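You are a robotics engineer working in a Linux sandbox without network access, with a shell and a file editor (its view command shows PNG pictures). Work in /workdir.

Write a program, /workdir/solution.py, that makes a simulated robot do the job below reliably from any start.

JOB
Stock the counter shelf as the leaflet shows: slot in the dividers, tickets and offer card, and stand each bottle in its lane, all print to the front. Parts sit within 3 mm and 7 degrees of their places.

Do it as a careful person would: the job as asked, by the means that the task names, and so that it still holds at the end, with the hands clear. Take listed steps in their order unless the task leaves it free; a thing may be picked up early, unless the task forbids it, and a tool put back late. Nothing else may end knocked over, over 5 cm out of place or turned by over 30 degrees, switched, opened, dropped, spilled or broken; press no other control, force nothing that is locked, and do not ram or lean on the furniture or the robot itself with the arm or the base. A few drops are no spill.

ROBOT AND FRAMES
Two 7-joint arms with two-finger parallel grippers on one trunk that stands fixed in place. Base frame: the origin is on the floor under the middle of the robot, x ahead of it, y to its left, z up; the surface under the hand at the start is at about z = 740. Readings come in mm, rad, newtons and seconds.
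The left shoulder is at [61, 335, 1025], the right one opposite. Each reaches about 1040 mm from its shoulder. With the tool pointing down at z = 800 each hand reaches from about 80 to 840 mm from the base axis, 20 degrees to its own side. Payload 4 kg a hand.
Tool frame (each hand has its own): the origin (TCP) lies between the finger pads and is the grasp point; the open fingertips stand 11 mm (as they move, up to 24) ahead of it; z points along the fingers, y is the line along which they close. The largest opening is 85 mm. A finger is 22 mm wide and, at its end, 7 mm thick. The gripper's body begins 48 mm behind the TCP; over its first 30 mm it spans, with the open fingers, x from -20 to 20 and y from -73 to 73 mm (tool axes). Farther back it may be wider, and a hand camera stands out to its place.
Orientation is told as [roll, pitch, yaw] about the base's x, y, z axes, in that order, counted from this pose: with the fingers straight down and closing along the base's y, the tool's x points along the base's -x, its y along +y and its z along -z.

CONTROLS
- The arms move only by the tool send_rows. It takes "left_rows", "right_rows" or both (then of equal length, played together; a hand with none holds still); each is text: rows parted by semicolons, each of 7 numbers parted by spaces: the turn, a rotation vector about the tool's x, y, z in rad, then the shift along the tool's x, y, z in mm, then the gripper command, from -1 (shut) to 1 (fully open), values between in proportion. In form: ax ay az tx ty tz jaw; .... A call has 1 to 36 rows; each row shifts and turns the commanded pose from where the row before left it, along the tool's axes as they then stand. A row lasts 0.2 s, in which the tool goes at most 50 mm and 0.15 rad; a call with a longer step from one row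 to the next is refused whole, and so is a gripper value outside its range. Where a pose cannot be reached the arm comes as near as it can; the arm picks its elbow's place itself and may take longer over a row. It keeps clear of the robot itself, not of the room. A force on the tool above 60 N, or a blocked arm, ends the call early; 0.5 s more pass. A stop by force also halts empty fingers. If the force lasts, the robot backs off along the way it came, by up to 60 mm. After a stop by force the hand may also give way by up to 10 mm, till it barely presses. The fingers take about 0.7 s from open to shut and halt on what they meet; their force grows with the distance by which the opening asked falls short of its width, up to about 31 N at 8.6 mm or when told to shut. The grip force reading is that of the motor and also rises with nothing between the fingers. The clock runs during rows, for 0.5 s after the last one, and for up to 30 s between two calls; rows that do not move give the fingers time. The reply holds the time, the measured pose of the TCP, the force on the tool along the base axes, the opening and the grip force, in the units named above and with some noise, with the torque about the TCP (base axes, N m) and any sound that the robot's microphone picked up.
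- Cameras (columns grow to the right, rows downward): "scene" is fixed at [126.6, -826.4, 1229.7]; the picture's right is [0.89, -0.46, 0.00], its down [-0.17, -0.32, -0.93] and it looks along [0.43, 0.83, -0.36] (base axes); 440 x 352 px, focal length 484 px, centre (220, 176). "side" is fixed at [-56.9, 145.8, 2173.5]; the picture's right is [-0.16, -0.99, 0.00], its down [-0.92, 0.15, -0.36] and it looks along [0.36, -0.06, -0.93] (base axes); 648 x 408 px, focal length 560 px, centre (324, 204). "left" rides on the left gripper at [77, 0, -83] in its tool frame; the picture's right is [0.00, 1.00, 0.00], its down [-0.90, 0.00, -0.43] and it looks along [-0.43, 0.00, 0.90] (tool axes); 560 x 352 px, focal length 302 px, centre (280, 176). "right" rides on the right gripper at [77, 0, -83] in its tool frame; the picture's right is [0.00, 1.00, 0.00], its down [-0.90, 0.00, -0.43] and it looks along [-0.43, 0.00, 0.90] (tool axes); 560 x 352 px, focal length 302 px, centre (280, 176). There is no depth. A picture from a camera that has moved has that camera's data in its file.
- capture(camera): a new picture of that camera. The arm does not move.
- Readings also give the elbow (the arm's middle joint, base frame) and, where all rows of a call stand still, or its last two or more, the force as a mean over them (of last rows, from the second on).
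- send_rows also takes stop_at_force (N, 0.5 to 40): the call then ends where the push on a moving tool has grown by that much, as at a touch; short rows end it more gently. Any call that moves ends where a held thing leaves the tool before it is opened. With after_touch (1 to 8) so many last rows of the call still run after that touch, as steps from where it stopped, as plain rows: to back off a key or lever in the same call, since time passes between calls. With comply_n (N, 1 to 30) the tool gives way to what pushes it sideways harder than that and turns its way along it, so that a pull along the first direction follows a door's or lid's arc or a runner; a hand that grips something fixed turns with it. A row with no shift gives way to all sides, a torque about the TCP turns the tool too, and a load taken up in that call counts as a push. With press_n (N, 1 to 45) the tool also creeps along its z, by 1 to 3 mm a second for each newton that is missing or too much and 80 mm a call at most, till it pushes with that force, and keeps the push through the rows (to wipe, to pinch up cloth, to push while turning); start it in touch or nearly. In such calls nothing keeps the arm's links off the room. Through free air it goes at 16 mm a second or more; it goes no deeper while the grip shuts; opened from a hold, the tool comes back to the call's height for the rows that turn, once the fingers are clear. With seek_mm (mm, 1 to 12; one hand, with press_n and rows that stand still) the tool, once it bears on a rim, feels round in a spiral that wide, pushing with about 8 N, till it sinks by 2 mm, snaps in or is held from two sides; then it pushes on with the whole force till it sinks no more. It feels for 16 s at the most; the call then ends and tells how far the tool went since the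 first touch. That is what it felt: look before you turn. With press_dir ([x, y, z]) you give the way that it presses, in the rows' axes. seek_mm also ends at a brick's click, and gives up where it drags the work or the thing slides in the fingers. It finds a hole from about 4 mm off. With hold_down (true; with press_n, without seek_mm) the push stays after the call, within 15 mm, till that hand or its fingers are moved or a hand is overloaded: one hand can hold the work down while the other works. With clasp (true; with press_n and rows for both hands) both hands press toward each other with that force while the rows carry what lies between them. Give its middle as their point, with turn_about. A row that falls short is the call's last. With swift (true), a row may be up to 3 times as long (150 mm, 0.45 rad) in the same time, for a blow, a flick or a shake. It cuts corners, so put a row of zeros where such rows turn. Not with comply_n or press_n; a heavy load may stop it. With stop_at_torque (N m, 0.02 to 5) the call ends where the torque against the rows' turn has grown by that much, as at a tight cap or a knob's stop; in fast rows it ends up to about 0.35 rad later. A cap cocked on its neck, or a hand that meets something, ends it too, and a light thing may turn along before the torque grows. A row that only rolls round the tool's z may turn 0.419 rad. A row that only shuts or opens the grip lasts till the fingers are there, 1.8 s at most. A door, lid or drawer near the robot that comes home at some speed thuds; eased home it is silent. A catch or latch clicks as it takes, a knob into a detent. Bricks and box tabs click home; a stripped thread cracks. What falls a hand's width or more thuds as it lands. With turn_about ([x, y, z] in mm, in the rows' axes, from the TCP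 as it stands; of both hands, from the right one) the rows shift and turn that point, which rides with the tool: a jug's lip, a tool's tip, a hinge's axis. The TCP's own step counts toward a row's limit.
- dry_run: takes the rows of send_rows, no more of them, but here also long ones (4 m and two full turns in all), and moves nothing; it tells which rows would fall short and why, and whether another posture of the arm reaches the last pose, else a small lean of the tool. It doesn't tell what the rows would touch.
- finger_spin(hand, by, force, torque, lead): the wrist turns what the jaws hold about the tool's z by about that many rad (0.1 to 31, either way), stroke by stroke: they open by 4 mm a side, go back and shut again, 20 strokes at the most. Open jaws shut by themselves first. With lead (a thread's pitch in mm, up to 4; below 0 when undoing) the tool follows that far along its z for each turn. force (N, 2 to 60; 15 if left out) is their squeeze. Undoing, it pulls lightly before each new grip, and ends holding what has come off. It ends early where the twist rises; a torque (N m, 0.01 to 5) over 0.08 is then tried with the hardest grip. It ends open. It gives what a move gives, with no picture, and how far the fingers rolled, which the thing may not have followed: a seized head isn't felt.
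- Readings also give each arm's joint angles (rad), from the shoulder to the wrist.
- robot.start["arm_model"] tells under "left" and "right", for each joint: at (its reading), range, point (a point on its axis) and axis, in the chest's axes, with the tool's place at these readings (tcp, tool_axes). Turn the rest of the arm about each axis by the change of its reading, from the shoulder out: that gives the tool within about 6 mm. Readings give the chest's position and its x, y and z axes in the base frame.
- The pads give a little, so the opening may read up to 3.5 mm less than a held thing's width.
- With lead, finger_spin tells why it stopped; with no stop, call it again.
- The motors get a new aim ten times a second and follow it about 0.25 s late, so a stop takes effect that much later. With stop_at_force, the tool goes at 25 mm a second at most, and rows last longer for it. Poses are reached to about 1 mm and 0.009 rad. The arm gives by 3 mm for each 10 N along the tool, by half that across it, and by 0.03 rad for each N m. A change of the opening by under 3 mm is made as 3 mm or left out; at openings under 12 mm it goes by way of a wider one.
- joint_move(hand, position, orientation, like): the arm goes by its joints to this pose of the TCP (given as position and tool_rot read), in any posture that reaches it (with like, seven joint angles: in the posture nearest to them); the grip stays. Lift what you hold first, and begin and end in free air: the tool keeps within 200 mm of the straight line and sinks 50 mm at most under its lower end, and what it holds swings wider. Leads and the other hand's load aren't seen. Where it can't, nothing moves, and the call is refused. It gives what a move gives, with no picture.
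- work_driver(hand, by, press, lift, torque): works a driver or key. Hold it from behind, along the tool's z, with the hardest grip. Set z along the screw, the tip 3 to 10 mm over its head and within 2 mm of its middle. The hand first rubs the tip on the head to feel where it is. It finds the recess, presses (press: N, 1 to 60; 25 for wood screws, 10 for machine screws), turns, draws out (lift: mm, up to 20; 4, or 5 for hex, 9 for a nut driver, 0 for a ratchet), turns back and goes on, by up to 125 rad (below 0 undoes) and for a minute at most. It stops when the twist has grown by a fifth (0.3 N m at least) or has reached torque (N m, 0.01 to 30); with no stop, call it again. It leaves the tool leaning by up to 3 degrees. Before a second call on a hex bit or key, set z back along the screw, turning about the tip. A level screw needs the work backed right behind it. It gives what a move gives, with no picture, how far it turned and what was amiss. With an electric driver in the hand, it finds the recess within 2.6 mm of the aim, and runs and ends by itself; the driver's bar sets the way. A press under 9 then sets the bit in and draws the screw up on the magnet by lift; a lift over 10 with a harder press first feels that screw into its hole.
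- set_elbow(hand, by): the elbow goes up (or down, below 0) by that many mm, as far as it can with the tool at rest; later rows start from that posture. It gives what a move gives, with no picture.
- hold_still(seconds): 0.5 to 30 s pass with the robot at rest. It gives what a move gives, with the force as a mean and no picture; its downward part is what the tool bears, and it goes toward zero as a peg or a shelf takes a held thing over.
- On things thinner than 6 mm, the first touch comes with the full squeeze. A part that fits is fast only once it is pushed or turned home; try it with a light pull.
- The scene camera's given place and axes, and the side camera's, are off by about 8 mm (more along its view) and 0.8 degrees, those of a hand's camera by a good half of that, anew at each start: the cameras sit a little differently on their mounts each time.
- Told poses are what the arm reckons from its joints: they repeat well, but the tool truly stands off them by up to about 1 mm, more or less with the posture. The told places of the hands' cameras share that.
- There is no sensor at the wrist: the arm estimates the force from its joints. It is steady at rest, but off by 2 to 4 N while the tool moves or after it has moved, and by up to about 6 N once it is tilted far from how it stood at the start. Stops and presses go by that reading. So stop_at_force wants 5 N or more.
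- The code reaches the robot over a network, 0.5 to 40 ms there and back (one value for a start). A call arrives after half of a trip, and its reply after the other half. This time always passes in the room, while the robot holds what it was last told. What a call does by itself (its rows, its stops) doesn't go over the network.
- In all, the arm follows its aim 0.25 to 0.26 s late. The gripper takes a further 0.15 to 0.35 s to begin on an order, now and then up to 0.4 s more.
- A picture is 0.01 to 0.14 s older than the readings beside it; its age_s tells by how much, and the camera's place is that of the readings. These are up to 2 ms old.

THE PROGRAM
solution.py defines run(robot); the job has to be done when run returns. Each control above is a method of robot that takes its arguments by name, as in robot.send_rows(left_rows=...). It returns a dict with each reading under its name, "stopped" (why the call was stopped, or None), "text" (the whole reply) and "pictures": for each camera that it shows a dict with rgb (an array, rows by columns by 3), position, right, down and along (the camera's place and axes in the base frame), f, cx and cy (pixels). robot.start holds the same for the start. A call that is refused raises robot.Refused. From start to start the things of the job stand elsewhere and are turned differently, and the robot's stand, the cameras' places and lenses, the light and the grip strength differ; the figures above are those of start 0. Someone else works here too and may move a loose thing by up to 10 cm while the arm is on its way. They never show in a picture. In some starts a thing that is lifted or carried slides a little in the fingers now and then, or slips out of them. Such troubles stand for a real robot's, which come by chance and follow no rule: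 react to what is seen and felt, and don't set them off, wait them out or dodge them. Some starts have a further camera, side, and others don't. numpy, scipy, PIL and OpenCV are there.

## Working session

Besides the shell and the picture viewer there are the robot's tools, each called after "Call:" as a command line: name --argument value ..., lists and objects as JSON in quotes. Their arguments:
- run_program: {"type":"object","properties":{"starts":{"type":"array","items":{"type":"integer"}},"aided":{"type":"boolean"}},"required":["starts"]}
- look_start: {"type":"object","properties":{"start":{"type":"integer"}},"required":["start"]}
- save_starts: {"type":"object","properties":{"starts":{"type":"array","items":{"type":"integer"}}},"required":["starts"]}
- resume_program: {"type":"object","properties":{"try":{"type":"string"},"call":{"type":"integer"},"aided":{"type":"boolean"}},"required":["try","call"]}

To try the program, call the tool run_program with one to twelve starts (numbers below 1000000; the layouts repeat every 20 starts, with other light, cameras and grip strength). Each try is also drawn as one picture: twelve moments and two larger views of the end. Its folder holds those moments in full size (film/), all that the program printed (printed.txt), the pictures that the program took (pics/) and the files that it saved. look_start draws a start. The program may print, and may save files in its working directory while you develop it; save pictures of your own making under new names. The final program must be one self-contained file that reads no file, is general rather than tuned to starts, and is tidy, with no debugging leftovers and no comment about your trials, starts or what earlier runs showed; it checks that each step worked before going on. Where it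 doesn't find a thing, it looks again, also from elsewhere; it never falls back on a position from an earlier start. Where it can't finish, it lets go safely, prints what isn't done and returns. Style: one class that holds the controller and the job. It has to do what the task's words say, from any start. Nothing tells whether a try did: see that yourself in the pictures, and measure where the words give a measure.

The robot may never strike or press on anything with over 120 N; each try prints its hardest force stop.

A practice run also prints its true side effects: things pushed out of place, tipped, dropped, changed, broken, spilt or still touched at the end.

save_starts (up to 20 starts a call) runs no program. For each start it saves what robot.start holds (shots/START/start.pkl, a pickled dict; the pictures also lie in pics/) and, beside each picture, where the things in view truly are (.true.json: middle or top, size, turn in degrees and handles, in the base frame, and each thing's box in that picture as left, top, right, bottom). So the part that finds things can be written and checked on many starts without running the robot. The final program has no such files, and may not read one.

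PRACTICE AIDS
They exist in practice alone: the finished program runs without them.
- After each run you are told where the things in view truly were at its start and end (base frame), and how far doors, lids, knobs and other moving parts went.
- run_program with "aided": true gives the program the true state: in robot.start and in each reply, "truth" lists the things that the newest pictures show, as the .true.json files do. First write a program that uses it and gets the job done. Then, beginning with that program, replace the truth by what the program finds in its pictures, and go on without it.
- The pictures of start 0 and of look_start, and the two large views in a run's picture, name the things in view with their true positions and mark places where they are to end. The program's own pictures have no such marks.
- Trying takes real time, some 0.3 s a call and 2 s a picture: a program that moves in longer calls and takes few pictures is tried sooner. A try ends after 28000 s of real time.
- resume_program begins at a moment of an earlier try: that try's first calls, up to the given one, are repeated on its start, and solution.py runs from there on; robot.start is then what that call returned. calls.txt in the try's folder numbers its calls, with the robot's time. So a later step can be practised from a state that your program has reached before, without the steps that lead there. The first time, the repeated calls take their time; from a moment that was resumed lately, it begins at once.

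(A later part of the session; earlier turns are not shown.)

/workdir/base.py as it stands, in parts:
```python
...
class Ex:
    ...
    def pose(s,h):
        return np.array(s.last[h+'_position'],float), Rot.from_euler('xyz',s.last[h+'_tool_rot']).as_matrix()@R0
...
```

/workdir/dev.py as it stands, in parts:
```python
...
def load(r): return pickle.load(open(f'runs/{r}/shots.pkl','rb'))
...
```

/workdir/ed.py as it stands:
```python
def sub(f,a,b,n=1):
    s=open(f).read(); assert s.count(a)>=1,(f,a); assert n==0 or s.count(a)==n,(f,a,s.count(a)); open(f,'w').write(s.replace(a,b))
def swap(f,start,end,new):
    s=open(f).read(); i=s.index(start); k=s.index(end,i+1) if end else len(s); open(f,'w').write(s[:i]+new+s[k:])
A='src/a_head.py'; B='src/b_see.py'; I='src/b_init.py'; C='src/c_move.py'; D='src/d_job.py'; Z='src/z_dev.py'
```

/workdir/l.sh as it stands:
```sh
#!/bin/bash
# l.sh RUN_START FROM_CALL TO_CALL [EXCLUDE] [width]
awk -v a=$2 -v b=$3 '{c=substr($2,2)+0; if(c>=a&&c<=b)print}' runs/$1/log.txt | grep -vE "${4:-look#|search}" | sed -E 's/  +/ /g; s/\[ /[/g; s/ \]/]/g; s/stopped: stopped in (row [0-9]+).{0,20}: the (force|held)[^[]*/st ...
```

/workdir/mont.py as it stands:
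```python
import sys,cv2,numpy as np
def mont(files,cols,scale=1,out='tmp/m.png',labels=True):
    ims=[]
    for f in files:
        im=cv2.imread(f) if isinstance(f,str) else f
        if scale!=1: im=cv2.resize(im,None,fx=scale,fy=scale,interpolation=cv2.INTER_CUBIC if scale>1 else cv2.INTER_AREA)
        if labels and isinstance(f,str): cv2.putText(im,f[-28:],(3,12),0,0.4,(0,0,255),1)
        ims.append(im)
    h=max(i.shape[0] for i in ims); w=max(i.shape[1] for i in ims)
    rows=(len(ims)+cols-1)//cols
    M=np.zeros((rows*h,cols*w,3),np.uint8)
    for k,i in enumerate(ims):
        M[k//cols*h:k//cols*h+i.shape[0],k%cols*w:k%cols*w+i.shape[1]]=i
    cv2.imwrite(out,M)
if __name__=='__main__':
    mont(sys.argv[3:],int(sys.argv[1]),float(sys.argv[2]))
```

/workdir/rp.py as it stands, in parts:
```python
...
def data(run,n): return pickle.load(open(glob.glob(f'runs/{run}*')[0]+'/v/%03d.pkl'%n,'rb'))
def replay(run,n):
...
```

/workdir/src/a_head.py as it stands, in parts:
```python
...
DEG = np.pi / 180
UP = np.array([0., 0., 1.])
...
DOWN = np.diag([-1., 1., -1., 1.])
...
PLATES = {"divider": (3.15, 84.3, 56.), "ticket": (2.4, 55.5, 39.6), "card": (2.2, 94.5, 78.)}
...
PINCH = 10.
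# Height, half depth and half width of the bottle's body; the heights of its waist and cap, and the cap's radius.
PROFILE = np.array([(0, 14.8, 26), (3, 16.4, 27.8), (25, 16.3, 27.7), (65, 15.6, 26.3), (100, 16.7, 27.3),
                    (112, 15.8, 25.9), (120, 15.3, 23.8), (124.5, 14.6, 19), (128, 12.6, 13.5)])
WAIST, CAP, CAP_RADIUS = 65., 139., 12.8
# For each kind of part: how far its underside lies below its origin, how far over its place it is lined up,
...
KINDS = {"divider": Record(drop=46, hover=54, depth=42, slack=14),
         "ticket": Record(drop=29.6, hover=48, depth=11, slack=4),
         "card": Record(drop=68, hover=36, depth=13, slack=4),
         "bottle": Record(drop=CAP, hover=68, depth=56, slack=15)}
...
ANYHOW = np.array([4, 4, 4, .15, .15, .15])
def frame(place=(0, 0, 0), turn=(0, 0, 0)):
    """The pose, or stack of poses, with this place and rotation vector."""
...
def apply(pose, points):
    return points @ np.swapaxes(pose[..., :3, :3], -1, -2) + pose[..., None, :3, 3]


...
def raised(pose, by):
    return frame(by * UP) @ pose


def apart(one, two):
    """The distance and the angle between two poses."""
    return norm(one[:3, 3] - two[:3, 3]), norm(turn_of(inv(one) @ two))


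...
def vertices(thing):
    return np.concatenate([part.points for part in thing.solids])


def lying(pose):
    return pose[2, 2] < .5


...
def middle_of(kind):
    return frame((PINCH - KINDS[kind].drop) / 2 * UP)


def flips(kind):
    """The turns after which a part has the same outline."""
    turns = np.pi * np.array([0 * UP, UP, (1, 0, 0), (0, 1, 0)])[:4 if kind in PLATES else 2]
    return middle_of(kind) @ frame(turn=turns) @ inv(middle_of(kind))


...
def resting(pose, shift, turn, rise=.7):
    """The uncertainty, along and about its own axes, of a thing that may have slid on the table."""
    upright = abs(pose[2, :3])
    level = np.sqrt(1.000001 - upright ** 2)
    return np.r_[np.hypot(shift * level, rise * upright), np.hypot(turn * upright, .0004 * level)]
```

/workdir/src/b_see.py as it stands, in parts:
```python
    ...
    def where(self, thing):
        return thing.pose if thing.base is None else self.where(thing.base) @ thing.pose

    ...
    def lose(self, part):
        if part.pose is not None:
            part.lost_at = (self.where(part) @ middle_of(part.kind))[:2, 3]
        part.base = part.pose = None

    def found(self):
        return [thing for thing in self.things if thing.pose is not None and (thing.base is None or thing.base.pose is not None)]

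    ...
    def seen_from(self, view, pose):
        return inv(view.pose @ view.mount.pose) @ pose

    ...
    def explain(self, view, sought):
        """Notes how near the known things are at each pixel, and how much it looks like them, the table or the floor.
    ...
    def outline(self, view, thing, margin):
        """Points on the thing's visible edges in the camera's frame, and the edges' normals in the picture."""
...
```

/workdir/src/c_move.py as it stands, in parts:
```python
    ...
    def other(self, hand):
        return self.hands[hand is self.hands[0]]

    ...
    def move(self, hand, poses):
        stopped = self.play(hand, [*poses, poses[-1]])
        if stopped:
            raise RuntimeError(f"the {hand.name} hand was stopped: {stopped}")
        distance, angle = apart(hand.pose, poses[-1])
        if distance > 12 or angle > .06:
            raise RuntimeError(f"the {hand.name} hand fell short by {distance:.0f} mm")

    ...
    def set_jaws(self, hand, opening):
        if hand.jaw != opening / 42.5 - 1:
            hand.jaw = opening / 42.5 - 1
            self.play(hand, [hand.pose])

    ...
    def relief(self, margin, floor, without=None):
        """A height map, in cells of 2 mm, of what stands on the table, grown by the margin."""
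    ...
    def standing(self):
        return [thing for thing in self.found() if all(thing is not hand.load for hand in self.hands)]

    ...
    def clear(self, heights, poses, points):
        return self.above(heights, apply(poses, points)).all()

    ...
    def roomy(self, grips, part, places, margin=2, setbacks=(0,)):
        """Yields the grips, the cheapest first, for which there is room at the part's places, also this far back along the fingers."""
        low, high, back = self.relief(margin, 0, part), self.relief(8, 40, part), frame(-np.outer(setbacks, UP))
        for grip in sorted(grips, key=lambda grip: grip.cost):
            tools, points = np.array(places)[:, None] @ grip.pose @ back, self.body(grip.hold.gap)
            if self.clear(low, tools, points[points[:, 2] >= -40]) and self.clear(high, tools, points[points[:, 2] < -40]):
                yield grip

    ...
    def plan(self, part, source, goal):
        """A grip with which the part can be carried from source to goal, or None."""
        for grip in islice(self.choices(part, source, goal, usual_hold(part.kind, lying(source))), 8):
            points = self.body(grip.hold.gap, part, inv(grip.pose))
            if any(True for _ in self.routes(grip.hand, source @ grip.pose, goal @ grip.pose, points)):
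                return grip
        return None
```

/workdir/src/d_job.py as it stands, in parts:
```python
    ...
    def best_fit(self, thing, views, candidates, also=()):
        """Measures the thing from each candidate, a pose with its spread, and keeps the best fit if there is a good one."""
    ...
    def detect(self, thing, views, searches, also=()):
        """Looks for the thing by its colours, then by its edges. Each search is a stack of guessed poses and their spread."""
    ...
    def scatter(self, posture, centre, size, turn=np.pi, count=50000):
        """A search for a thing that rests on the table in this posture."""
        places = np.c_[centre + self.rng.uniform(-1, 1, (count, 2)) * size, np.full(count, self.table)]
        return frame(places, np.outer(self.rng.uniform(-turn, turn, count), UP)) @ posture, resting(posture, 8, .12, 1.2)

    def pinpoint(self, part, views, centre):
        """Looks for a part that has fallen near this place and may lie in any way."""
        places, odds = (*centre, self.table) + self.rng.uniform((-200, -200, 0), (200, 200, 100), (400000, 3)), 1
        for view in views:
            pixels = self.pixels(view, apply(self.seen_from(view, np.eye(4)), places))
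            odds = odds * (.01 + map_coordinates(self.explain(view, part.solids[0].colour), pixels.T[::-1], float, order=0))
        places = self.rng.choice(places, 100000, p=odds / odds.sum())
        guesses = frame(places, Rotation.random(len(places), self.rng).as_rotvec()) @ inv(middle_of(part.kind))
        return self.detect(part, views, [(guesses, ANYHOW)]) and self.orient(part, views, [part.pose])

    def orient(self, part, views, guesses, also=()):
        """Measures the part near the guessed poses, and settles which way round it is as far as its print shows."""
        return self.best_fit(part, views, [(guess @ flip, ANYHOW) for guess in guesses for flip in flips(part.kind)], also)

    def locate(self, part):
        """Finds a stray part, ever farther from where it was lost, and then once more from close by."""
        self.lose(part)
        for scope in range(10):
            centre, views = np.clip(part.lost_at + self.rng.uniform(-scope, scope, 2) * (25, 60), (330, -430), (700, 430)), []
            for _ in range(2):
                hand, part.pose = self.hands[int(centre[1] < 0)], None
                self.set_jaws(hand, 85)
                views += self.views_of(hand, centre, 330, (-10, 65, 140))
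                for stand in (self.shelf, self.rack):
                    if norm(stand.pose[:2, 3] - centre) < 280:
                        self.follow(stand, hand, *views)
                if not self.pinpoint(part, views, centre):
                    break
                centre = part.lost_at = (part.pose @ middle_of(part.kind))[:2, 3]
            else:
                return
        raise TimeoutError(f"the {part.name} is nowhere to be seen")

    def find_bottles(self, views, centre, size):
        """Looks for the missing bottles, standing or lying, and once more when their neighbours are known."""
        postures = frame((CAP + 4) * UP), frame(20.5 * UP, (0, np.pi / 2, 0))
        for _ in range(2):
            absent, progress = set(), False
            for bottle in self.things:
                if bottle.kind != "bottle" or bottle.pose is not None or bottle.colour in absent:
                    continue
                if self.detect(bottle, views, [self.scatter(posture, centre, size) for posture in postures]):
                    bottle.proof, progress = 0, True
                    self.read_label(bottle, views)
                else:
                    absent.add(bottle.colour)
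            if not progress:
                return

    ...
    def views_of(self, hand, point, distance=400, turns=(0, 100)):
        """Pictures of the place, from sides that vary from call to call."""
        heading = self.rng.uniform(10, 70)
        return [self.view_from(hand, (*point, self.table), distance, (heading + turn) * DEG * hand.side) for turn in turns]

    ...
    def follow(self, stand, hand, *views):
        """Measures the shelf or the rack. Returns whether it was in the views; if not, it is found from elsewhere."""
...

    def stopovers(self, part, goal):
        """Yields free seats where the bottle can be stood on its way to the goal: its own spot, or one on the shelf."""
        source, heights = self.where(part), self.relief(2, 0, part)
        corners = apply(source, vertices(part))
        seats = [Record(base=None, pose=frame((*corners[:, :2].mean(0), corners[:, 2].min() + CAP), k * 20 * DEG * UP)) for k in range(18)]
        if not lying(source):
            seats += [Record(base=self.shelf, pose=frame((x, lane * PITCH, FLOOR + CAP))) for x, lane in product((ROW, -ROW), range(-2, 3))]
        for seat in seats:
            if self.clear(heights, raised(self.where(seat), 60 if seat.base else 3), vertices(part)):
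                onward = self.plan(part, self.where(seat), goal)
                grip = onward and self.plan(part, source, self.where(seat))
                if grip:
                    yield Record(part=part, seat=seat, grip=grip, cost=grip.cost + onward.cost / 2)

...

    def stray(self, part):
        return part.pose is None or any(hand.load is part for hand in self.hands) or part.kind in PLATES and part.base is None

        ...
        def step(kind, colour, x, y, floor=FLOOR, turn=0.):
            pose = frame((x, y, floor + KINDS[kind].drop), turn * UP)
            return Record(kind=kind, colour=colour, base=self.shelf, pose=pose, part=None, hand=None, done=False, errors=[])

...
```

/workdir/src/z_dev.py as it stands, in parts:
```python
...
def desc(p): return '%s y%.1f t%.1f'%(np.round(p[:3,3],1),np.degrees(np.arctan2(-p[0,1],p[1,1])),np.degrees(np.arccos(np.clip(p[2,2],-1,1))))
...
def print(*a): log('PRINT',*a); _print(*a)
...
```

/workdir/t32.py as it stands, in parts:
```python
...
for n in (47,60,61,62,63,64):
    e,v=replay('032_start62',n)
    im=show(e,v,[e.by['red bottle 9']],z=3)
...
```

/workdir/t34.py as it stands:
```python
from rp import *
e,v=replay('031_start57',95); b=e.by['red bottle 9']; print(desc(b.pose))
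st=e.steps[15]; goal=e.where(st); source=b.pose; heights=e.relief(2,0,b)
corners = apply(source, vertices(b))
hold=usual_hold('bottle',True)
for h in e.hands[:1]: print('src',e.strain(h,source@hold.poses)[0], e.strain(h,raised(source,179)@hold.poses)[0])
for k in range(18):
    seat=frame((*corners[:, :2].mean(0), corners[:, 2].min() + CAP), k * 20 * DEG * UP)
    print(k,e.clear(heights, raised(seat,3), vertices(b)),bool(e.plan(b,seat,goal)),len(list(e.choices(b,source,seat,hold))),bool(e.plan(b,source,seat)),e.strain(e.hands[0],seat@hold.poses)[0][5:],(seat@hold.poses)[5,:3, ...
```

View /workdir/tmp/m.png

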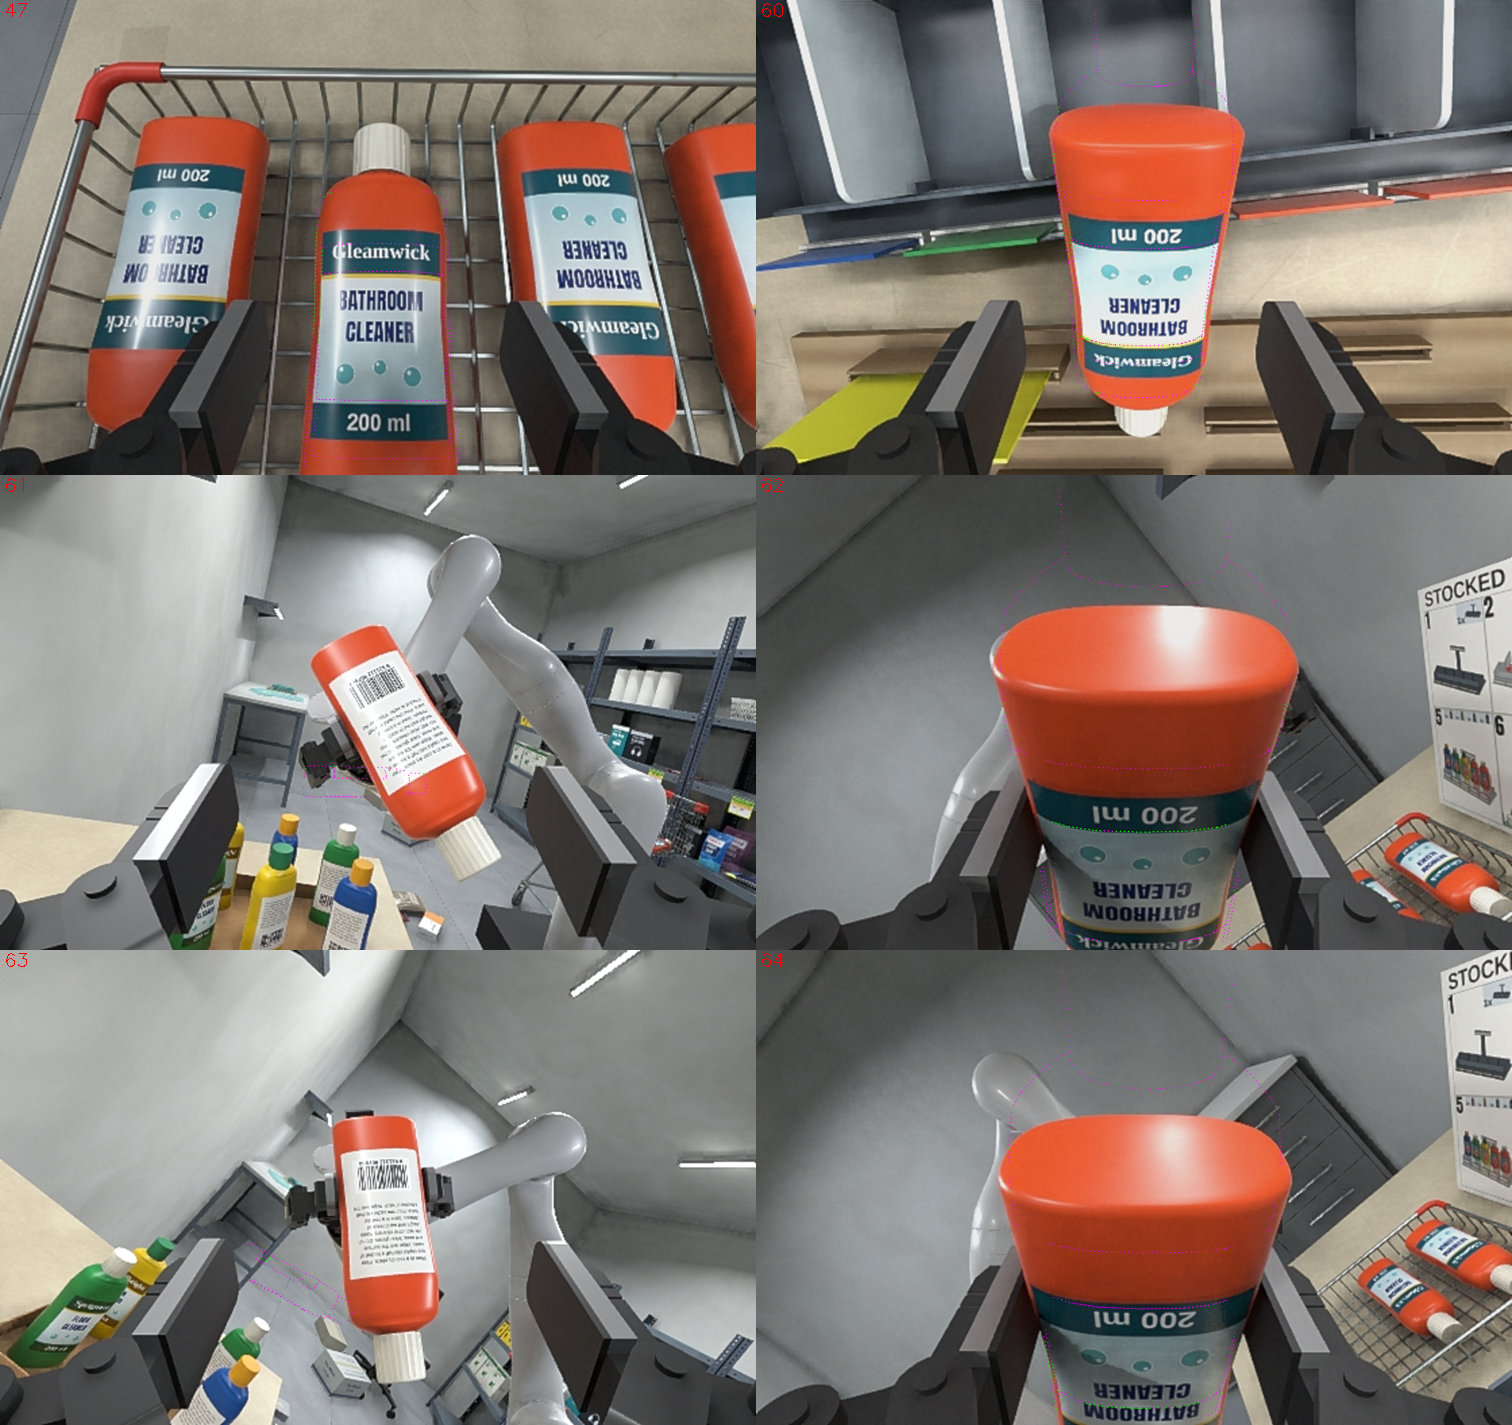

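```bash
cd /workdir && grep -E "PICK red|fit red bottle 9|search red bottle 9" runs/032_start63/log.txt | cut -c1-150 | head -40; grep -A6 "y-0.0 t45.0\|y0.0 t45.0" runs/030_start45/log.txt runs/032_start65/log.txt -h| cut -c1-150
```

```text
  69 c39   search red bottle 9 [39. 35. 32.] [308.5 345.6 882.4] y11.9 t0.0
  69 c39   search red bottle 9 [72. 61. 57.] [309.8 198.4 762.9] y-88.7 t90.0
  69 c39   fit red bottle 9 345/455 b0.64 d [ 2.4  4.2 -0.3] [-2.2  0.  -0. ] [314.  198.8 760.4] y-86.5 t90.0 T?
  69 c39   fit red bottle 9 178/469 b0.35 d [3.6 3.4 0.9] [-1.1 -0.  -0. ] [305.6 353.9 760.3] y92.7 t90.0 T?
  69 c39   fit red bottle 9 234/477 b0.37 d [ -1.8 -17.8   1.9] [16.8  0.  -0. ] [304.2 360.7 759.9] y93.4 t90.0 T?
 538 c307 PICK red bottle 4 red left 0.35 [558.3 213.6 760.9] y-86.3 t90.0 grip [-12.7   0.  -71.8] y180.0 t80.0
 592 c335 PICK red bottle 4 red left 0.58 [554.5 273.3 882.9] y-100.0 t0.0 grip [-8.9  2.4 17.1] y165.0 t33.8
 642 c364 PICK red bottle 3 red left 0.41 [477.2 208.6 760.9] y-86.4 t90.0 grip [-12.1   0.  -69.6] y180.0 t70.0
 687 c389 PICK red bottle 3 red left 0.63 [473.4 268.3 882.9] y-100.0 t0.0 grip [-5.5  3.2 17.4] y150.0 t22.5
 902 c508 PICK red bottle 8 red left 0.35 [387.3 330.7 760.7] y93.4 t90.0 grip [-12.1   0.  -69.6] y180.0 t70.0
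 968 c540 PICK red bottle 8 red left 0.56 [390.8 271.1 882.7] y-100.0 t0.0 grip [-4.5  4.5 17.4] y135.0 t22.5
1039 c583   search red bottle 9 [40. 36. 35.] [261.9 160.  761.9] y29.8 t92.5
1056 c592   search red bottle 9 [41. 40. 38.] [402.5 344.7 755.9] y-174.9 t97.4
1076 c602   search red bottle 9 [68. 61. 46.] [316.3 358.  786.5] y90.8 t74.4
1076 c602   fit red bottle 9 407/681 b0.59 d [25.2  5.2 -4.3] [ -3.9  15.1 -11.2] [306.3 360.7 762.5] y93.0 t89.1 T?
1076 c602   fit red bottle 9 403/678 b0.59 d [25.6  8.3 -1.2] [ 1.3 14.2 23.7] [306.4 360.7 762.5] y93.0 t89.1 T?
1076 c602   fit red bottle 9 409/679 b0.60 d [ 0.6  0.1 -0.1] [-0.1  0.4  0. ] [306.3 360.6 762. ] y93.0 t89.5 T?
1076 c602   fit red bottle 9 237/558 b0.36 d [-1.   1.1 -8. ] [-0.9 -1.1  1.1] [307.8 352.8 761.4] y-87.9 t90.2 T?
1095 c611   search red bottle 9 [78. 67. 63.] [373.2 245.6 768.1] y-143.4 t87.8
1117 c620   search red bottle 9 [72. 42. 41.] [347.7 203.6 782.6] y-68.0 t77.4
1117 c620   fit red bottle 9 641/825 b0.63 d [ 14.1 -34.4 -10.5] [ 17.4  11.1 -10.5] [315.9 198.5 761.2] y-86.5 t90.0 T?
1117 c620   fit red bottle 9 644/823 b0.63 d [ 0.3 -0.2 -0. ] [ 0.1  0.2 -0.1] [315.8 198.5 760.8] y-86.6 t90.2 T?
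1117 c620   fit red bottle 9 369/657 b0.52 d [ 0.5 -0.1 -0.2] [ 0.   0.1 -0.3] [316.  198.6 761.7] y93.6 t89.9 T?
1136 c629   search red bottle 9 [88. 83. 82.] [331.3 255.9 768.1] y-108.5 t87.7
1160 c639   search red bottle 9 [86. 83. 77.] [312.5 202.2 756. ] y-87.7 t92.4
1160 c639   fit red bottle 9 487/589 b0.73 d [-5.6  2.4  3.4] [-1.4 -2.4  3.5] [315.5 198.7 761.3] y-86.4 t90.1 T?
1160 c639   fit red bottle 9 493/592 b0.74 d [ 6.4 -2.  -4.4] [ 1.5  2.3 -0.9] [315.5 198.6 761.5] y-86.4 t90.0 T?
1160 c639   fit red bottle 9 488/590 b0.73 d [-7.8 -5.7 -1.8] [ 4.2 -5.9  3.1] [315.5 198.7 761.3] y-86.4 t90.1 T?
1160 c639   fit red bottle 9 492/591 b0.75 d [ 15.4   8.2 -10.9] [-5.6  5.   1. ] [315.4 198.6 761.6] y-86.4 t90.0 T?
1160 c639   fit red bottle 9 487/590 b0.74 d [ 18.4   3.7 -23.3] [-1.7  0.8  9. ] [315.4 198.5 761.7] y-86.4 t90.0 T?
1160 c639   fit red bottle 9 489/591 b0.73 d [-0.1 -0.   0. ] [-0. -0.  0.] [315.5 198.7 761.4] y-86.4 t90.1 T?
1160 c639   fit red bottle 9 292/481 b0.56 d [ 0.3 -0.   0.1] [-0.1  0.1  0.6] [315.5 198.6 761.6] y93.5 t90.0 T?
1180 c648   search red bottle 9 [62. 56. 56.] [372.3 249.7 757.6] y-148.4 t92.4
1200 c657   search red bottle 9 [45. 44. 41.] [270.8 201.8 783.5] y-13.7 t88.4
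1216 c666   search red bottle 9 [93. 75. 57.] [309.5 196.8 769.7] y-89.8 t85.1
1216 c666   fit red bottle 9 694/865 b0.71 d [ 9.8  4.4 -2.3] [ -3.7   5.6 -11.1] [315.9 198.2 760.9] y-86.5 t90.2 T?
1216 c666   fit red bottle 9 421/782 b0.50 d [-9.3 17.7  4.4] [-10.3  -5.9   6.1] [306.4 359.9 761.8] y93.5 t89.9 T?
1216 c666   fit red bottle 9 691/866 b0.71 d [ 0.1 -0.  -0. ] [-0.   0.1 -0.1] [315.9 198.2 760.8] y-86.5 t90.3 T?
1216 c666   fit red bottle 9 407/675 b0.59 d [ 0.7 -0.1 -0.2] [ 0.1  0.4 -0.3] [316.  198.4 761.5] y93.5 t89.8 T?
1234 c675   search red bottle 9 [86. 81. 76.] [367.  250.4 773.1] y-132.7 t78.8
1008 c567 PICK red bottle 9 red left 0.44 [485.  284.5 761. ] y82.3 t90.0 grip [ -9.7   0.  -64.3] y-0.0 t45.0
1024 c575  look#80 left [475.2 220.3 826.9] y82.3 t45.1 w 62.8 q567 [-0.4  0.8  2.2] model -2.4 s0.56
1024 c575   fit red bottle 9 402/436 b0.86 d [-1.2 -2.5  0.1] [0.4 0.  0. ]  T?
1034 c583   held w 53.5 T?
1041 c586  look#81 left [ 469.3  220.5 1001. ] y40.5 t44.7 w 53.5 q567 [1.  1.2 1. ] model -0.9 s0.00
1041 c586   fit red bottle 9 315/417 b0.56 d [-0.2  0.1 -0.6] [ 0.   0.  -0.3]  T?
1041 c586   LOAD left w 53.5 in tool [51.8  0.1 38.4] y-0.2 t45.0 world tilt 0 T?
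--
1957 c1013 PICK red bottle 9 red left 0.44 [485.1 284.1 760.7] y82.1 t90.0 grip [ -9.1   0.  -64.9] y-0.0 t45.0
1973 c1021  look#144 left [475.5 219.7 825.5] y82.0 t44.9 w 63.3 q567 [-0.4  0.8  2.2] model -2.4 s0.56
1973 c1021   fit red bottle 9 413/432 b0.93 d [-1.   1.7 -0.5] [ 0.2  0.  -0. ]  T?
1981 c1027   held w 52.9 T?
2004 c1038   stopped: stopped in row 18 (left hand): the force on the tool changed by as much as  [52.9, 40.3] [[470.1, 219.4, 825.9]]
2004 c1038   LOWER 8.1 T?
2004 c1038   release [477.1 225.2 890.8] y40.1 t0.1 F [-0.4, 0.7, 1.6] T?
```

```bash
cd /workdir && export OMP_NUM_THREADS=1; grep -B3 -m1 -E "c57[0-9].*look#" runs/032_start63/log.txt | cut -c1-120; n=$(grep -m1 -E "c57[0-9].*look#" runs/032_start63/log.txt | sed -E 's/.*look#([0-9]+).*/\1/'); sed -i "s/replay('031_start57',95)/replay(sys.argv[1],int(sys.argv[2]))/" t34.py; cat >> t34.py <<'E'
for t in e.standing():
    if t.kind in('card','shelf','rack'): print(t.name,desc(e.where(t)))
gs=[Record(hand=e.hands[0],hold=hold,pose=p,cost=k) for k,p in enumerate(hold.poses)]
print([g.cost for g in e.roomy(gs,b,[source])])
E
python t34.py 032_start63 $n
```

```text
1014 c568   stopped: stopped in row 22 (left hand): the force on the tool changed by as much as  [25.1, 39.6] [[524.8, -
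1014 c568   LOWER 0.1 T?
1014 c568   release [ -19.9 -136.6  147.1] y0.4 t0.2 F [0.3, -0.5, 0.1] T?
1023 c573  look#73 left [ 519.  -147.5  981.8] y13.0 t16.9 w 39.6 q567 [-0.   1.1  2.1] model -2.1 s0.48
[314.  198.8 760.4] y-86.5 t90.0
src [1.07 2.55 2.76 2.73 1.88 0.36 0.7  0.95] [0.93 2.15 2.24 2.19 1.73 0.   0.   0.  ]
0 True True 0 False [2.49 2.06 2.1 ] [ 0.94 -0.   -0.34]
1 True True 0 False [1.79 1.9  1.94] [ 0.88  0.32 -0.34]
2 True True 0 False [1.35 1.44 1.47] [ 0.72  0.6  -0.34]
3 True True 0 False [0.97 0.94 0.92] [ 0.47  0.81 -0.34]
4 True True 0 False [1.06 1.04 1.03] [ 0.16  0.93 -0.34]
5 True True 0 False [1.09 1.08 1.08] [-0.16  0.93 -0.34]
6 True True 0 False [1.08 1.08 1.08] [-0.47  0.81 -0.34]
7 True True 0 False [1.04 1.05 1.19] [-0.72  0.6  -0.34]
8 True True 0 False [0.98 0.99 1.23] [-0.88  0.32 -0.34]
9 True True 0 False [0.92 0.92 1.12] [-0.94  0.   -0.34]
10 True True 0 False [0.87 0.87 0.89] [-0.88 -0.32 -0.34]
11 True True 0 False [0.85 0.86 0.87] [-0.72 -0.6  -0.34]
12 True True 0 False [0.87 0.89 0.91] [-0.47 -0.81 -0.34]
13 True True 0 False [0.94 0.98 1.01] [-0.16 -0.93 -0.34]
14 True True 0 False [1.08 1.06 1.04] [ 0.16 -0.93 -0.34]
15 True True 0 False [1.31 0.87 0.79] [ 0.47 -0.81 -0.34]
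16 True True 0 False [2.26 1.69 1.47] [ 0.72 -0.6  -0.34]
17 True True 0 False [2.82 2.12 1.94] [ 0.88 -0.32 -0.34]
shelf [519.3 -34.1 740.3] y12.8 t0.0
rack [348.5 -51.2 740.3] y4.2 t0.0
card 0 [380.   39.7 816.3] y4.2 t0.0
[5, 6, 7]
```

```bash
cd /workdir && for s in 56 64 66; do grep -E "INSPECT.*bottle" runs/032_start$s/log.txt | sed -E 's/  +/ /g; s/real.*//; s/\[ /[/g; s/ \]/]/g; s/^ *[0-9]+ //' | cut -c1-130; echo; done; cat st.py | head -30
```

```text
c368 INSPECT red bottle 8 False [-0.4 -0.3 -0.] [-0. -0. 4.5] T? 
c403 INSPECT red bottle 8 True [-0.2 1.8 -0.] [-0. -0. -0.1] T? 
c464 INSPECT red bottle 4 True [-0.2 0.2 -0.] [-0. -0. 0.5] T? 
c498 INSPECT blue bottle 0 True [-0.5 -1.7 -0.] [0. 0. 0.2] Terr [-0.2 0.3 0.2] -0 tt0 
c528 INSPECT green bottle 6 False [0.5 -0.2 -0.] [-0. -0. 4.3] Terr [-0.4 0.4 0.3] -0 tt0 
c558 INSPECT green bottle 6 True [-0.8 1. -0.] [0. -0. -0.9] Terr [-0.1 -0.8 0.3] -0 tt0 
c593 INSPECT yellow bottle 2 True [0.2 -1.4 0.] [-0. 0. 0.2] Terr [-0. -0.4 0.2] -0 tt0 
c651 INSPECT red bottle 3 True [-0.7 -0.7 -0.] [-0. 0. 0.1] T? 
c707 INSPECT red bottle 9 True [-1. -1.1 0.] [-0. -0. -0.5] T? 
c788 INSPECT blue bottle 5 True [0.5 -0.2 0.] [0. 0. 0.] Terr [0.2 0.3 0.2] -1 tt0 
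c817 INSPECT green bottle 1 True [0.1 0.3 0.] [0. 0. 0.2] Terr [-0.6 0.4 0.2] -0 tt0 
c854 INSPECT yellow bottle 7 True [-1.7 -0.1 -0.] [-0. 0. 0.4] T? 

c400 INSPECT red bottle 4 True [-0.1 -0.1 -0.] [0. -0. 0.] T? 
c452 INSPECT red bottle 8 True [-0.5 0.8 -0.] [0. -0. 0.2] T? 
c481 INSPECT blue bottle 5 True [-1. -0.8 0.] [-0. 0. -0.6] Terr [-0.1 0.5 0.3] -2 tt0 
c514 INSPECT green bottle 1 True [0.5 -1.7 0.] [0. 0. 1.] Terr [0. -1.4 0.3] -0 tt0 
c567 INSPECT yellow bottle 7 True [0.5 1.1 -0.] [0. 0. -0.6] Terr [0.4 -0.9 0.4] -1 tt0 
c624 INSPECT red bottle 3 True [-0.2 -0.5 0.] [-0. 0. 0.4] T? 
c679 INSPECT red bottle 9 True [0.3 0.1 0.] [0. -0. -1.2] T? 
c715 INSPECT blue bottle 0 True [0.8 -1.5 0.] [-0. 0. 1.3] Terr [0.3 -0.2 0.2] -1 tt0 
c741 INSPECT green bottle 6 False [-0.1 -1.2 0.] [0. 0. 4.2] Terr [0.3 -0.3 0.4] -0 tt0 
c774 INSPECT green bottle 6 True [-1.8 -0.1 0.] [-0. -0. -1.5] Terr [0.4 0.5 0.1] -2 tt0 
c809 INSPECT yellow bottle 2 False [-2.3 1.4 0.] [-0. 0. 0.8] T? 
c843 INSPECT yellow bottle 2 True [1.5 -0.5 0.] [0. 0. -1.] T? 

c399 INSPECT red bottle 4 True [-0.1 -0.7 -0.] [-0. -0. 0.1] T? 
c455 INSPECT red bottle 9 True [-0.6 1.5 -0.] [0. -0. -0.8] T? 
c513 INSPECT blue bottle 0 True [-1.3 1.4 -0.] [0. 0. -0.6] Terr [-1.1 -0.6 0.2] -1 tt0 
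c534 INSPECT green bottle 6 False [0. 0. 0.] [0. 0. 0.] 
c606 INSPECT green bottle 6 False [-1.9 0.7 -0.] [0. -0. -0.7] Terr [-1.7 0.1 0.3] -0 tt0 
c641 INSPECT green bottle 6 False [2.5 -1.1 -0.] [0. -0. -0.1] Terr [-1.9 0.3 0.3] -1 tt0 
c670 INSPECT green bottle 6 True [0. 2.1 -0.] [0. -0. -0.8] Terr [-1.3 0.3 0.4] -0 tt0 
c726 INSPECT yellow bottle 2 True [0.6 1.6 0.] [-0. 0. -0.1] Terr [-1.7 0.2 0.3] 0 tt0 
c783 INSPECT red bottle 3 True [-1.2 1.5 0.] [-0. 0. -2.3] T? 
c845 INSPECT red bottle 8 True [0.4 0.6 0.] [0. -0. -2.1] T? 
c888 INSPECT blue bottle 5 True [0.6 1.5 0.] [-0. 0. -0.5] Terr [-2. 0.1 0.2] 0 tt0 
c916 INSPECT green bottle 1 True [0.6 1. 0.] [0. -0. -0.1] Terr [-1.5 0.4 0.3] -1 tt0 
c983 INSPECT yellow bottle 7 True [0.6 0.4 0.] [0. 0. -2.2] T? 

import re,glob,sys,collections,numpy as np
np.set_printoptions(precision=1,suppress=True,linewidth=170)
R=collections.defaultdict(list); I=[]
for f in sum((glob.glob(f'runs/{r}*/log.txt') for r in sys.argv[1:]),[]):
    col=None
    for l in open(f):
        if 'PICK' in l: col=l.split()[3] if 'bottle' in l else None
        m=re.search(r'Terr \[(.*?)\] (-?\d+) tt',l)
        k=next((k for k in ('held w','release','INSPECT') if k in l),None)
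        if k=='INSPECT' and 'bottle' in l:
            a=re.findall(r'\[(.*?)\]',l); I.append((f[5:16],l.split()[3],'True' in l,*map(float,a[0].split()[:2]),float(a[1].split()[2])))
        if col and m and k: R[k,col].append([*map(float,m.group(1).split()[:2]),float(m.group(2))])
for k in sorted(R): a=np.array(R[k]); a=a[abs(a[:,2])<30]; print(k,len(a),'mean',a.mean(0),'sd',a.std(0),'max',abs(a).max(0))
for c in ('red','blue','green','yellow'):
    a=np.array([i[3:] for i in I if i[1]==c and i[2]]); print(c,len(a),'seen off: mean',a.mean(0),'sd',a.std(0),'max',abs(a).max(0))
print([i for i in I if not i[2] and any(i[3:])])
```

```bash
cd /workdir && cat > /tmp/e.py <<'E'
from ed import *
sub(A,'''    return frame((PINCH - KINDS[kind].drop) / 2 * UP)
''','''    return frame(((PINCH - KINDS[kind].drop) / 2 if kind in PLATES else LABEL_MIDDLE - CAP) * UP)
''')
sub(A,'''the heights of its waist and cap, and the cap's radius.''','''the heights of its label, waist and cap, and the cap's radius.''')
sub(A,'WAIST, CAP, CAP_RADIUS = 65., 139., 12.8','LABEL_MIDDLE, WAIST, CAP, CAP_RADIUS = 60., 65., 139., 12.8')
sub(A,'''    """The turns after which a part has the same outline."""
    turns = np.pi * np.array([0 * UP, UP, (1, 0, 0), (0, 1, 0)])[:4 if kind in PLATES else 2]
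''','''    """The turns after which a part has much the same outline."""
    turns = np.pi * np.array([0 * UP, UP, (1, 0, 0), (0, 1, 0)])
''')
swap(D,'    def pinpoint','    def orient','''    def pinpoint(self, part, views, centre):
        """Looks for a part that has fallen near this place and may lie in any way. Returns its pose in a list, if it is found."""
        part.pose = None
        places, odds = (*centre, self.table) + self.rng.uniform((-200, -200, 0), (200, 200, 100), (400000, 3)), 1
        for view in views:
            pixels = self.pixels(view, apply(self.seen_from(view, np.eye(4)), places))
            odds = odds * (.01 + map_coordinates(self.explain(view, part.solids[0].colour), pixels.T[::-1], float, order=0))
        places = self.rng.choice(places, 100000, p=odds / odds.sum())
        searches = [(frame(places, Rotation.random(len(places), self.rng).as_rotvec()) @ inv(middle_of(part.kind)), ANYHOW)]
        searches += [self.scatter(posture, centre, 250) for posture in POSTURES if part.kind == "bottle"]
        return [part.pose for search in searches if self.detect(part, views, [search])]

''')
swap(D,'    def locate','    def find_bottles','''    def locate(self, part):
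        """Finds a stray part, ever farther from where it was lost, and then once more from close by."""
        leads = [] if part.pose is None else [self.where(part)]
        self.lose(part)
        for scope in range(10):
            centre, views = np.clip(part.lost_at + self.rng.uniform(-scope, scope, 2) * (25, 60), (330, -430), (700, 430)), []
            for _ in range(2):
                hand, part.pose = self.hands[int(centre[1] < 0)], None
                self.set_jaws(hand, 85)
                views += self.views_of(hand, centre, 330, (-10, 65, 140))
                for stand in (self.shelf, self.rack):
                    if norm(stand.pose[:2, 3] - centre) < 280:
                        self.follow(stand, hand, *views)
                if not self.orient(part, views, leads + self.pinpoint(part, views, centre)):
                    break
                centre = part.lost_at = (part.pose @ middle_of(part.kind))[:2, 3]
                leads = [part.pose]
            else:
                return
        raise TimeoutError(f"the {part.name} is nowhere to be seen")

''')
sub(D,'''        postures = frame((CAP + 4) * UP), frame(20.5 * UP, (0, np.pi / 2, 0))
''','')
sub(D,'''for posture in postures]):
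                    bottle.proof, progress = 0, True
''','''for posture in POSTURES]):
                    bottle.proof, progress = 0, True
                    if lying(bottle.pose):
                        self.best_fit(bottle, views, [(pose, resting(pose, 4, .05)) for pose in bottle.pose @ flips("bottle")])
''')
sub(D,'Returns its pose in a list, if it is found."""','Returns the poses that are found."""')
sub(A,'''def flips(kind):''','''def postures():
    """How a bottle stands and how it lies, a little over the table."""
    return frame((CAP + 4) * UP), frame(20.5 * UP, (0, np.pi / 2, 0))


def flips(kind):''')
sub(D,'in POSTURES','in postures()',2)
swap(D,'    def stopovers','    def stray','''    def stopovers(self, part):
        """Yields groups of seats where a bottle might be stood on its way: its own spot, the shelf, and where others have stood."""
        source = self.where(part)
        corners = apply(source, vertices(part))
        spots = [other.origin.pose[:3, 3] for other in self.things if other.origin and not (other.origin.base or lying(other.origin.pose))]
        lanes = [Record(base=self.shelf, pose=step.pose) for step in self.steps if step.kind == "bottle" and not lying(source)]
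        for spot in [(*corners[:, :2].mean(0), corners[:, 2].min() + CAP), *sorted(spots, key=lambda spot: norm(spot - source[:3, 3]))[:3]]:
            yield [Record(base=None, pose=frame(spot, k * 20 * DEG * UP)) for k in range(18)] + lanes

    def detours(self, part, seats, goal):
        """Yields the moves to those of the seats that are free, and from which the bottle can be carried on to the goal."""
        heights = self.relief(2, 0, part)
        for seat in seats:
            if self.clear(heights, raised(self.where(seat), 60 if seat.base else 3), vertices(part)):
                onward = self.plan(part, self.where(seat), goal)
                grip = onward and self.plan(part, self.where(part), self.where(seat))
                if grip:
                    yield Record(part=part, seat=seat, grip=grip, cost=grip.cost + onward.cost / 2)

    def next_move(self, step, parts):
        """One of the parts, where to put it and by which grip, or None. A lying bottle is stood up first."""
        goal = self.where(step)
        for part in sorted(parts, key=lambda part: (part.misses // 2, lying(self.where(part)), apart(self.where(part), goal)[0])):
            grip = not lying(self.where(part)) and self.plan(part, self.where(part), goal)
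            if grip:
                return Record(part=part, seat=step, grip=grip)
            for seats in self.stopovers(part) if part.kind == "bottle" else ():
                moves = list(self.detours(part, seats, goal))
                if moves:
                    return min(moves, key=lambda move: move.cost)
        return None

''')
E
PYTHONPATH=. python /tmp/e.py; export OMP_NUM_THREADS=1 OPENBLAS_NUM_THREADS=1; cat > t34.py <<'E'
from rp import *
for run,n in (('031_start57',95),('032_start63',73)):
    e,v=replay(run,n); b=e.by['red bottle 9']
    for k,(x,y) in enumerate([(361,418),(444,412),(525,415)] if '57' in run else [(391,271),(473,268),(554,273)]): e.by['red bottle %d'%(3,4,8)[k]].origin=Record(base=None,pose=frame((x,y,883)))
    t=time.time(); m=e.next_move(e.steps[15],[b]); print(m and (desc(m.seat.pose),m.grip.hand.name,desc(m.grip.pose@DOWN),m.cost),time.time()-t)
# survey of 62
e,v=replay('032_start62',11)
for t in e.things:
    if t.kind=='bottle' and t.colour=='red': print(t.name,desc(t.pose)); t.pose=None
vs=[view(e,'032_start62',n,11) for n in (1,2,3)]
t=time.time(); e.find_bottles(vs,(520,340),(300,280)); print(time.time()-t)
for t in e.things:
    if t.kind=='bottle' and t.colour=='red': print(t.name,desc(t.pose),t.proof)
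b=e.by['red bottle 9']; p=b.pose
for f in flips('bottle'):
    b.pose=p@f; print(e.best_fit(b, vs, [(pose, resting(pose, 4, .05)) for pose in b.pose @ flips("bottle")]),desc(b.pose))
e,v=replay('032_start62',59); b=e.by['red bottle 9']; vs=[view(e,'032_start62',n) for n in range(54,60)]
p={t[0]:t[3] for t in data('032_start62',60)['things']}['red bottle 9']
print(e.orient(b,vs,[p]),desc(b.pose))
t=time.time(); print([desc(p) for p in e.pinpoint(b,vs[:3],np.array([480,0]))],time.time()-t)
E
python t34.py; grep -B12 "fell short by 109" runs/032_start68/log.txt | cut -c1-200;  grep -A6 "fell short by 109" runs/032_start68/log.txt | cut -c1-200
```

```text
('[361. 418. 883.] y100.0 t0.0', 'right', '[-12.1   0.  -69.6] y180.0 t70.0', np.float64(0.8553100569758983)) 1.0726637840270996
('[391. 271. 883.] y-100.0 t0.0', 'left', '[-12.1   0.  -69.6] y180.0 t70.0', np.float64(0.8074823713459889)) 1.2773923873901367
red bottle 3 [387.7 283.6 761.3] y-86.0 t90.0
red bottle 4 [550.7 294.9 760.9] y-85.9 t90.0
red bottle 8 [631.7 300.3 761.1] y-86.1 t90.0
red bottle 9 [471.7 254.4 761.4] y-85.6 t90.0
13.332849740982056
red bottle 3 [388.  282.8 761.8] y-85.8 t90.0 0.2022578735855217
red bottle 4 [551.  293.9 761.8] y-85.7 t90.0 0.16783911002854218
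red bottle 8 [459.5 415.3 762.1] y94.4 t90.1 0.22089904106785807
red bottle 9 [631.5 299.5 761.4] y-86.0 t90.0 0.16016005134986108
True [631.5 299.5 761.4] y-86.0 t90.0
True [631.5 299.5 761.4] y-86.0 t90.0
True [631.5 299.5 761.4] y-86.0 t90.0
True [631.5 299.5 761.4] y-86.0 t90.0
True [441.9  23.3 764.6] y178.1 t113.7
['[442.1  23.4 764.4] y178.1 t113.8'] 5.910329818725586
1198 c674 PICK red bottle 9 red left 0.15 [459.6 398.9 760.3] y84.6 t90.0 grip [-12.7   0.  -71.8] y180.0 t80.0
1214 c679  look#88 left [455.  328.4 829.1] y-95.7 t9.9 w 63.7 q567 [-0.7  0.8 -0.8] model 1.5 s0.04
1214 c679   fit red bottle 9 406/482 b0.82 d [-0.9  0.  -1.1] [-0.1  0.  -0. ]  T?
1224 c687   held w 52.8 T?
1257 c700   stopped: stopped in row 22 (left hand): the force on the tool changed by as much as  [52.8, 40.6] [[456.5, 351.5, 811.6]]
1257 c700   LOWER 1.0 T?
1257 c700   release [453.9 338.9 883.3] y-100.1 t0.3 F [1.3, 0.5, -1.0] T?
1261 c702 PICK red bottle 9 red left 0.38 [453.9 339.4 882.4] y-100.0 t0.0 grip [-6.4  0.  17.4] y180.0 t22.5
1266 c706  look#89 left [455.  346.2 955.5] y79.9 t22.5 w 40.3 q567 [-0.1  1.2  2. ] model -2.0 s0.28
1266 c706   fit red bottle 9 123/162 b0.75 d [0.6 0.7 0.7] [-0. -0. -0.]  T?
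1273 c712   held w 25.6 T?
1273 c713 DRY left hand would fall short: row 24, 25, 26, 27, 28, 29, 30 (row 24: joint 1 at its end (1 is at the shoulder); short by 9.0 mm and 0.035 rad; another posture of the arm reaches the last 
1284 c716 PRINT Setback: the left hand fell short by 109 mm
1284 c716 PRINT Setback: the left hand fell short by 109 mm
1286 c718 PRINT Setback: the left hand fell short by 23 mm
1286 c719 DRY left hand would fall short: row 7, 8, 9, 11 (row 7: joint 1 at its end (1 is at the shoulder); short by 2.0 mm and 0.07 rad; another posture of the arm reaches the last pose)
1286 c720 DRY left hand would fall short: row 2, 7, 9, 10 (row 2: joint 1 at its end (1 is at the shoulder); short by 20.0 mm and 0.0 rad; another posture of the arm reaches the last pose)
1286 c721 DRY left hand would fall short: row 2, 3, 4, 5, 6, 7, 8, 9, 10, 11, 12, 13, 14, 15, 16, 17, 18, 19, 20, 21, 22, 23, 24, 25, 26 (row 2: joint 1 at its end (1 is at the shoulder); short by 4.0
1286 c722 DRY left hand would fall short: row 10 (row 10: joint 1 at its end (1 is at the shoulder); short by 2.0 mm and 0.07 rad; another posture of the arm reaches the last pose)
1286 c723 DRY left hand would fall short: row 3, 4, 5, 6, 7, 8, 9, 10, 11, 12, 13, 14, 15, 16, 17, 18, 19, 20, 21, 22, 23, 24, 25, 26 (row 3: joint 1 at its end (1 is at the shoulder); short by 19.0 m
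```

```bash
cd /workdir && python - <<'E'
import pickle
s=pickle.load(open('shots/11/start.pkl','rb'))
for h in ('left','right'):
    m=s['arm_model'][h]; print(h,[(j['at'],j['range']) for j in m['joints']] if 'joints' in m else m.keys())
E
./l.sh 032_start68 724 760 "search|fit" 150 | head -20; cat runs/03[012]*/log.txt | grep DRY | sed -E 's/.*DRY (left|right).*\(row [0-9]+: ([^;(]*).*/\1 \2/' | cut -c1-60 | sort | uniq -c | sort -rn | head; cat runs/03[012]*/log.txt | grep "PRINT" | sed -E 's/.*PRINT //; s/[0-9]+/N/g' | cut -c1-70| sort | uniq -c | sort -rn
```

```text
left dict_keys(['at', 'range', 'point', 'axis', 'slides', 'tcp', 'tool_axes'])
right dict_keys(['at', 'range', 'point', 'axis', 'slides', 'tcp', 'tool_axes'])
c724 DRY left hand would fall short: row 2, 3, 4, 11 (row 2: joint 1 at its end (1 is at the shoulder); short by 18.0 mm and 0.0 rad; another posture 
c725 DRY left hand would fall short: row 2, 3, 4, 5, 6, 7, 8, 9, 10, 11, 12, 13, 14, 15, 16, 17, 18, 19, 20, 21, 22, 23, 24, 25, 26, 27 (row 2: joint 
c726 DRY left hand would fall short: row 2, 3, 4, 13 (row 2: joint 1 at its end (1 is at the shoulder); short by 15.0 mm and 0.0 rad; another posture 
c738 look#90 right [540.9 -151.3 1071.9] y123.2 t56.7 w 85.0 q567 [-1.1 1. 0.] model -0.1 s0.00
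c739 look#91 left [546.8 28.9 1067.5] y-79.7 t21.3 w 25.6 q567 [-0.2 1.2 -2.1] model 2.2 s0.46
c739 EXAMINE left 25.6 True [0.5 0.3 -0.5] [0.2 -0.7 0.9] #91
c746 look#92 left [518.4 -86.5 1083.4] y174.2 t21.9 w 25.6 q567 [0.5 1.3 -0.9] model 1.0 s0.45
c751 look#93 left [518.8 -87. 973.8] y174.4 t21.9 w 25.6 q567 [0.6 1. -1.1] model 1.1 s0.15
c756 stop row 23 force [25.6, 85.1] [[518.3, -86.7, 905.3]]
c756 LOWER -0.2
c756 release [-21.1 -68.3 146.8] y0.2 t0.4 F [0.0, 1.6, -2.1]
    113 left joint 1 at its end 
      1 left joint 1, 6, 7 at its end 
      1 left joint 1, 6 at its end 
     31 Setback: the left hand has lost its part
     21 Setback: the red bottle N is not seen in the right hand
     18 Setback: the right hand has lost its part
     17 Setback: the fingers met something at the red bottle N
     16 Setback: the rack is nowhere to be seen
      8 Setback: the fingers missed the divider N
      7 Setback: the left hand finds no way
      3 Setback: the ticket N is not as it was
      3 Setback: the red bottle N does not go into its place
      3 Setback: the left hand fell short by N mm
      2 Stopped, as there were too many setbacks. Not done: red bottle, red bo
      2 Stopped, as the red bottle N is nowhere to be seen. Not done: red bott
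      2 Setback: the right hand finds no way
      2 Setback: the right hand fell short by N mm
      2 Setback: the rack is not to be seen
      1 Stopped, as there were too many setbacks. Not done: red bottle, blue b
      1 Stopped, as there were too many setbacks. Not done: divider, divider, 
      1 Stopped, as the ticket N is nowhere to be seen. Not done: yellow ticke
      1 Setback: the red bottle N is not as it was
      1 Setback: the left hand missed the red bottle N
      1 Setback: the left hand cannot make room
      1 Setback: the fingers missed the ticket N
```

```bash
cd /workdir && python - <<'E'
import pickle
s=pickle.load(open('shots/11/start.pkl','rb'))
for h in ('left','right'):
    m=s['arm_model'][h]; print(h,m['at'],m['range'],m['axis'][:3],m['point'][:2])
E
grep -c DRY runs/03[012]*/log.txt | grep -v ":0" | tr '\n' ' '; sed -n 1,40p kin.py
```

```text
left [0.17994, 0.37333, -0.52849, 1.29085, 0.185, 1.52472, 2.45515] [[-3.05433, 3.05433], [-2.19911, 2.19911], [-3.05433, 3.05433], [0.03491, 2.53073], [-3.05433, 3.05433], [-2.04204, 2.04204], [-3.05433, 3.05433]] [[0.0, 0.0, -1.0], [0.1789, 0.9839, 0.0], [0.3589, -0.0653, 0.9311]] [[60.0, 330.0, -128.4], [61.0, 335.3, 0.0]]
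right [-0.59411, 0.65886, -1.30655, 1.60378, 0.64647, 1.38125, 2.35497] [[-3.05433, 3.05433], [-2.19911, 2.19911], [-3.05433, 3.05433], [0.03491, 2.53073], [-3.05433, 3.05433], [-2.04204, 2.04204], [-3.05433, 3.05433]] [[0.0, 0.0, 1.0], [0.5597, 0.8287, 0.0], [-0.5074, 0.3427, -0.7906]] [[60.0, -330.0, -128.4], [57.0, -334.5, 0.0]]
runs/030_start43/log.txt:1 runs/030_start47/log.txt:53 runs/030_start48/log.txt:7 runs/031_start42/log.txt:5 runs/031_start54/log.txt:16 runs/031_start55/log.txt:16 runs/032_start57/log.txt:2 runs/032_start63/log.txt:3 runs/032_start66/log.txt:3 runs/032_start68/log.txt:9 import numpy as np,pickle
from scipy.spatial.transform import Rotation as Rot
def rodr(a,t):
    K=np.array([[0,-a[2],a[1]],[a[2],0,-a[0]],[-a[1],a[0],0]])
    return np.eye(3)+np.sin(t)*K+(1-np.cos(t))*K@K
def fk(m,q):
    R=np.eye(3); p=np.zeros(3); P=[];A=[]
    for a,c,d in zip(np.array(m['axis']),np.array(m['point']),np.array(q)-m['at']):
        a=a/np.linalg.norm(a)
        P.append(R@c+p);A.append(R@a)
        Q=rodr(a,d); p=p+R@(c-Q@c); R=R@Q
    return R@np.array(m['tcp'])+p, R@np.array(m['tool_axes']).T, np.array(P),np.array(A)
if __name__=='__main__':
    np.set_printoptions(precision=3,suppress=True,linewidth=150)
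    for s in (0,1,5):
        d=pickle.load(open(f'shots/{s}/start.pkl','rb'))
        for h in ('left','right'):
            m=d['arm_model'][h]
            p,R,P,A=fk(m,np.zeros(7))
            print(s,h,p,R.T.ravel()); 
            if s==0: print(np.c_[P,A])
```

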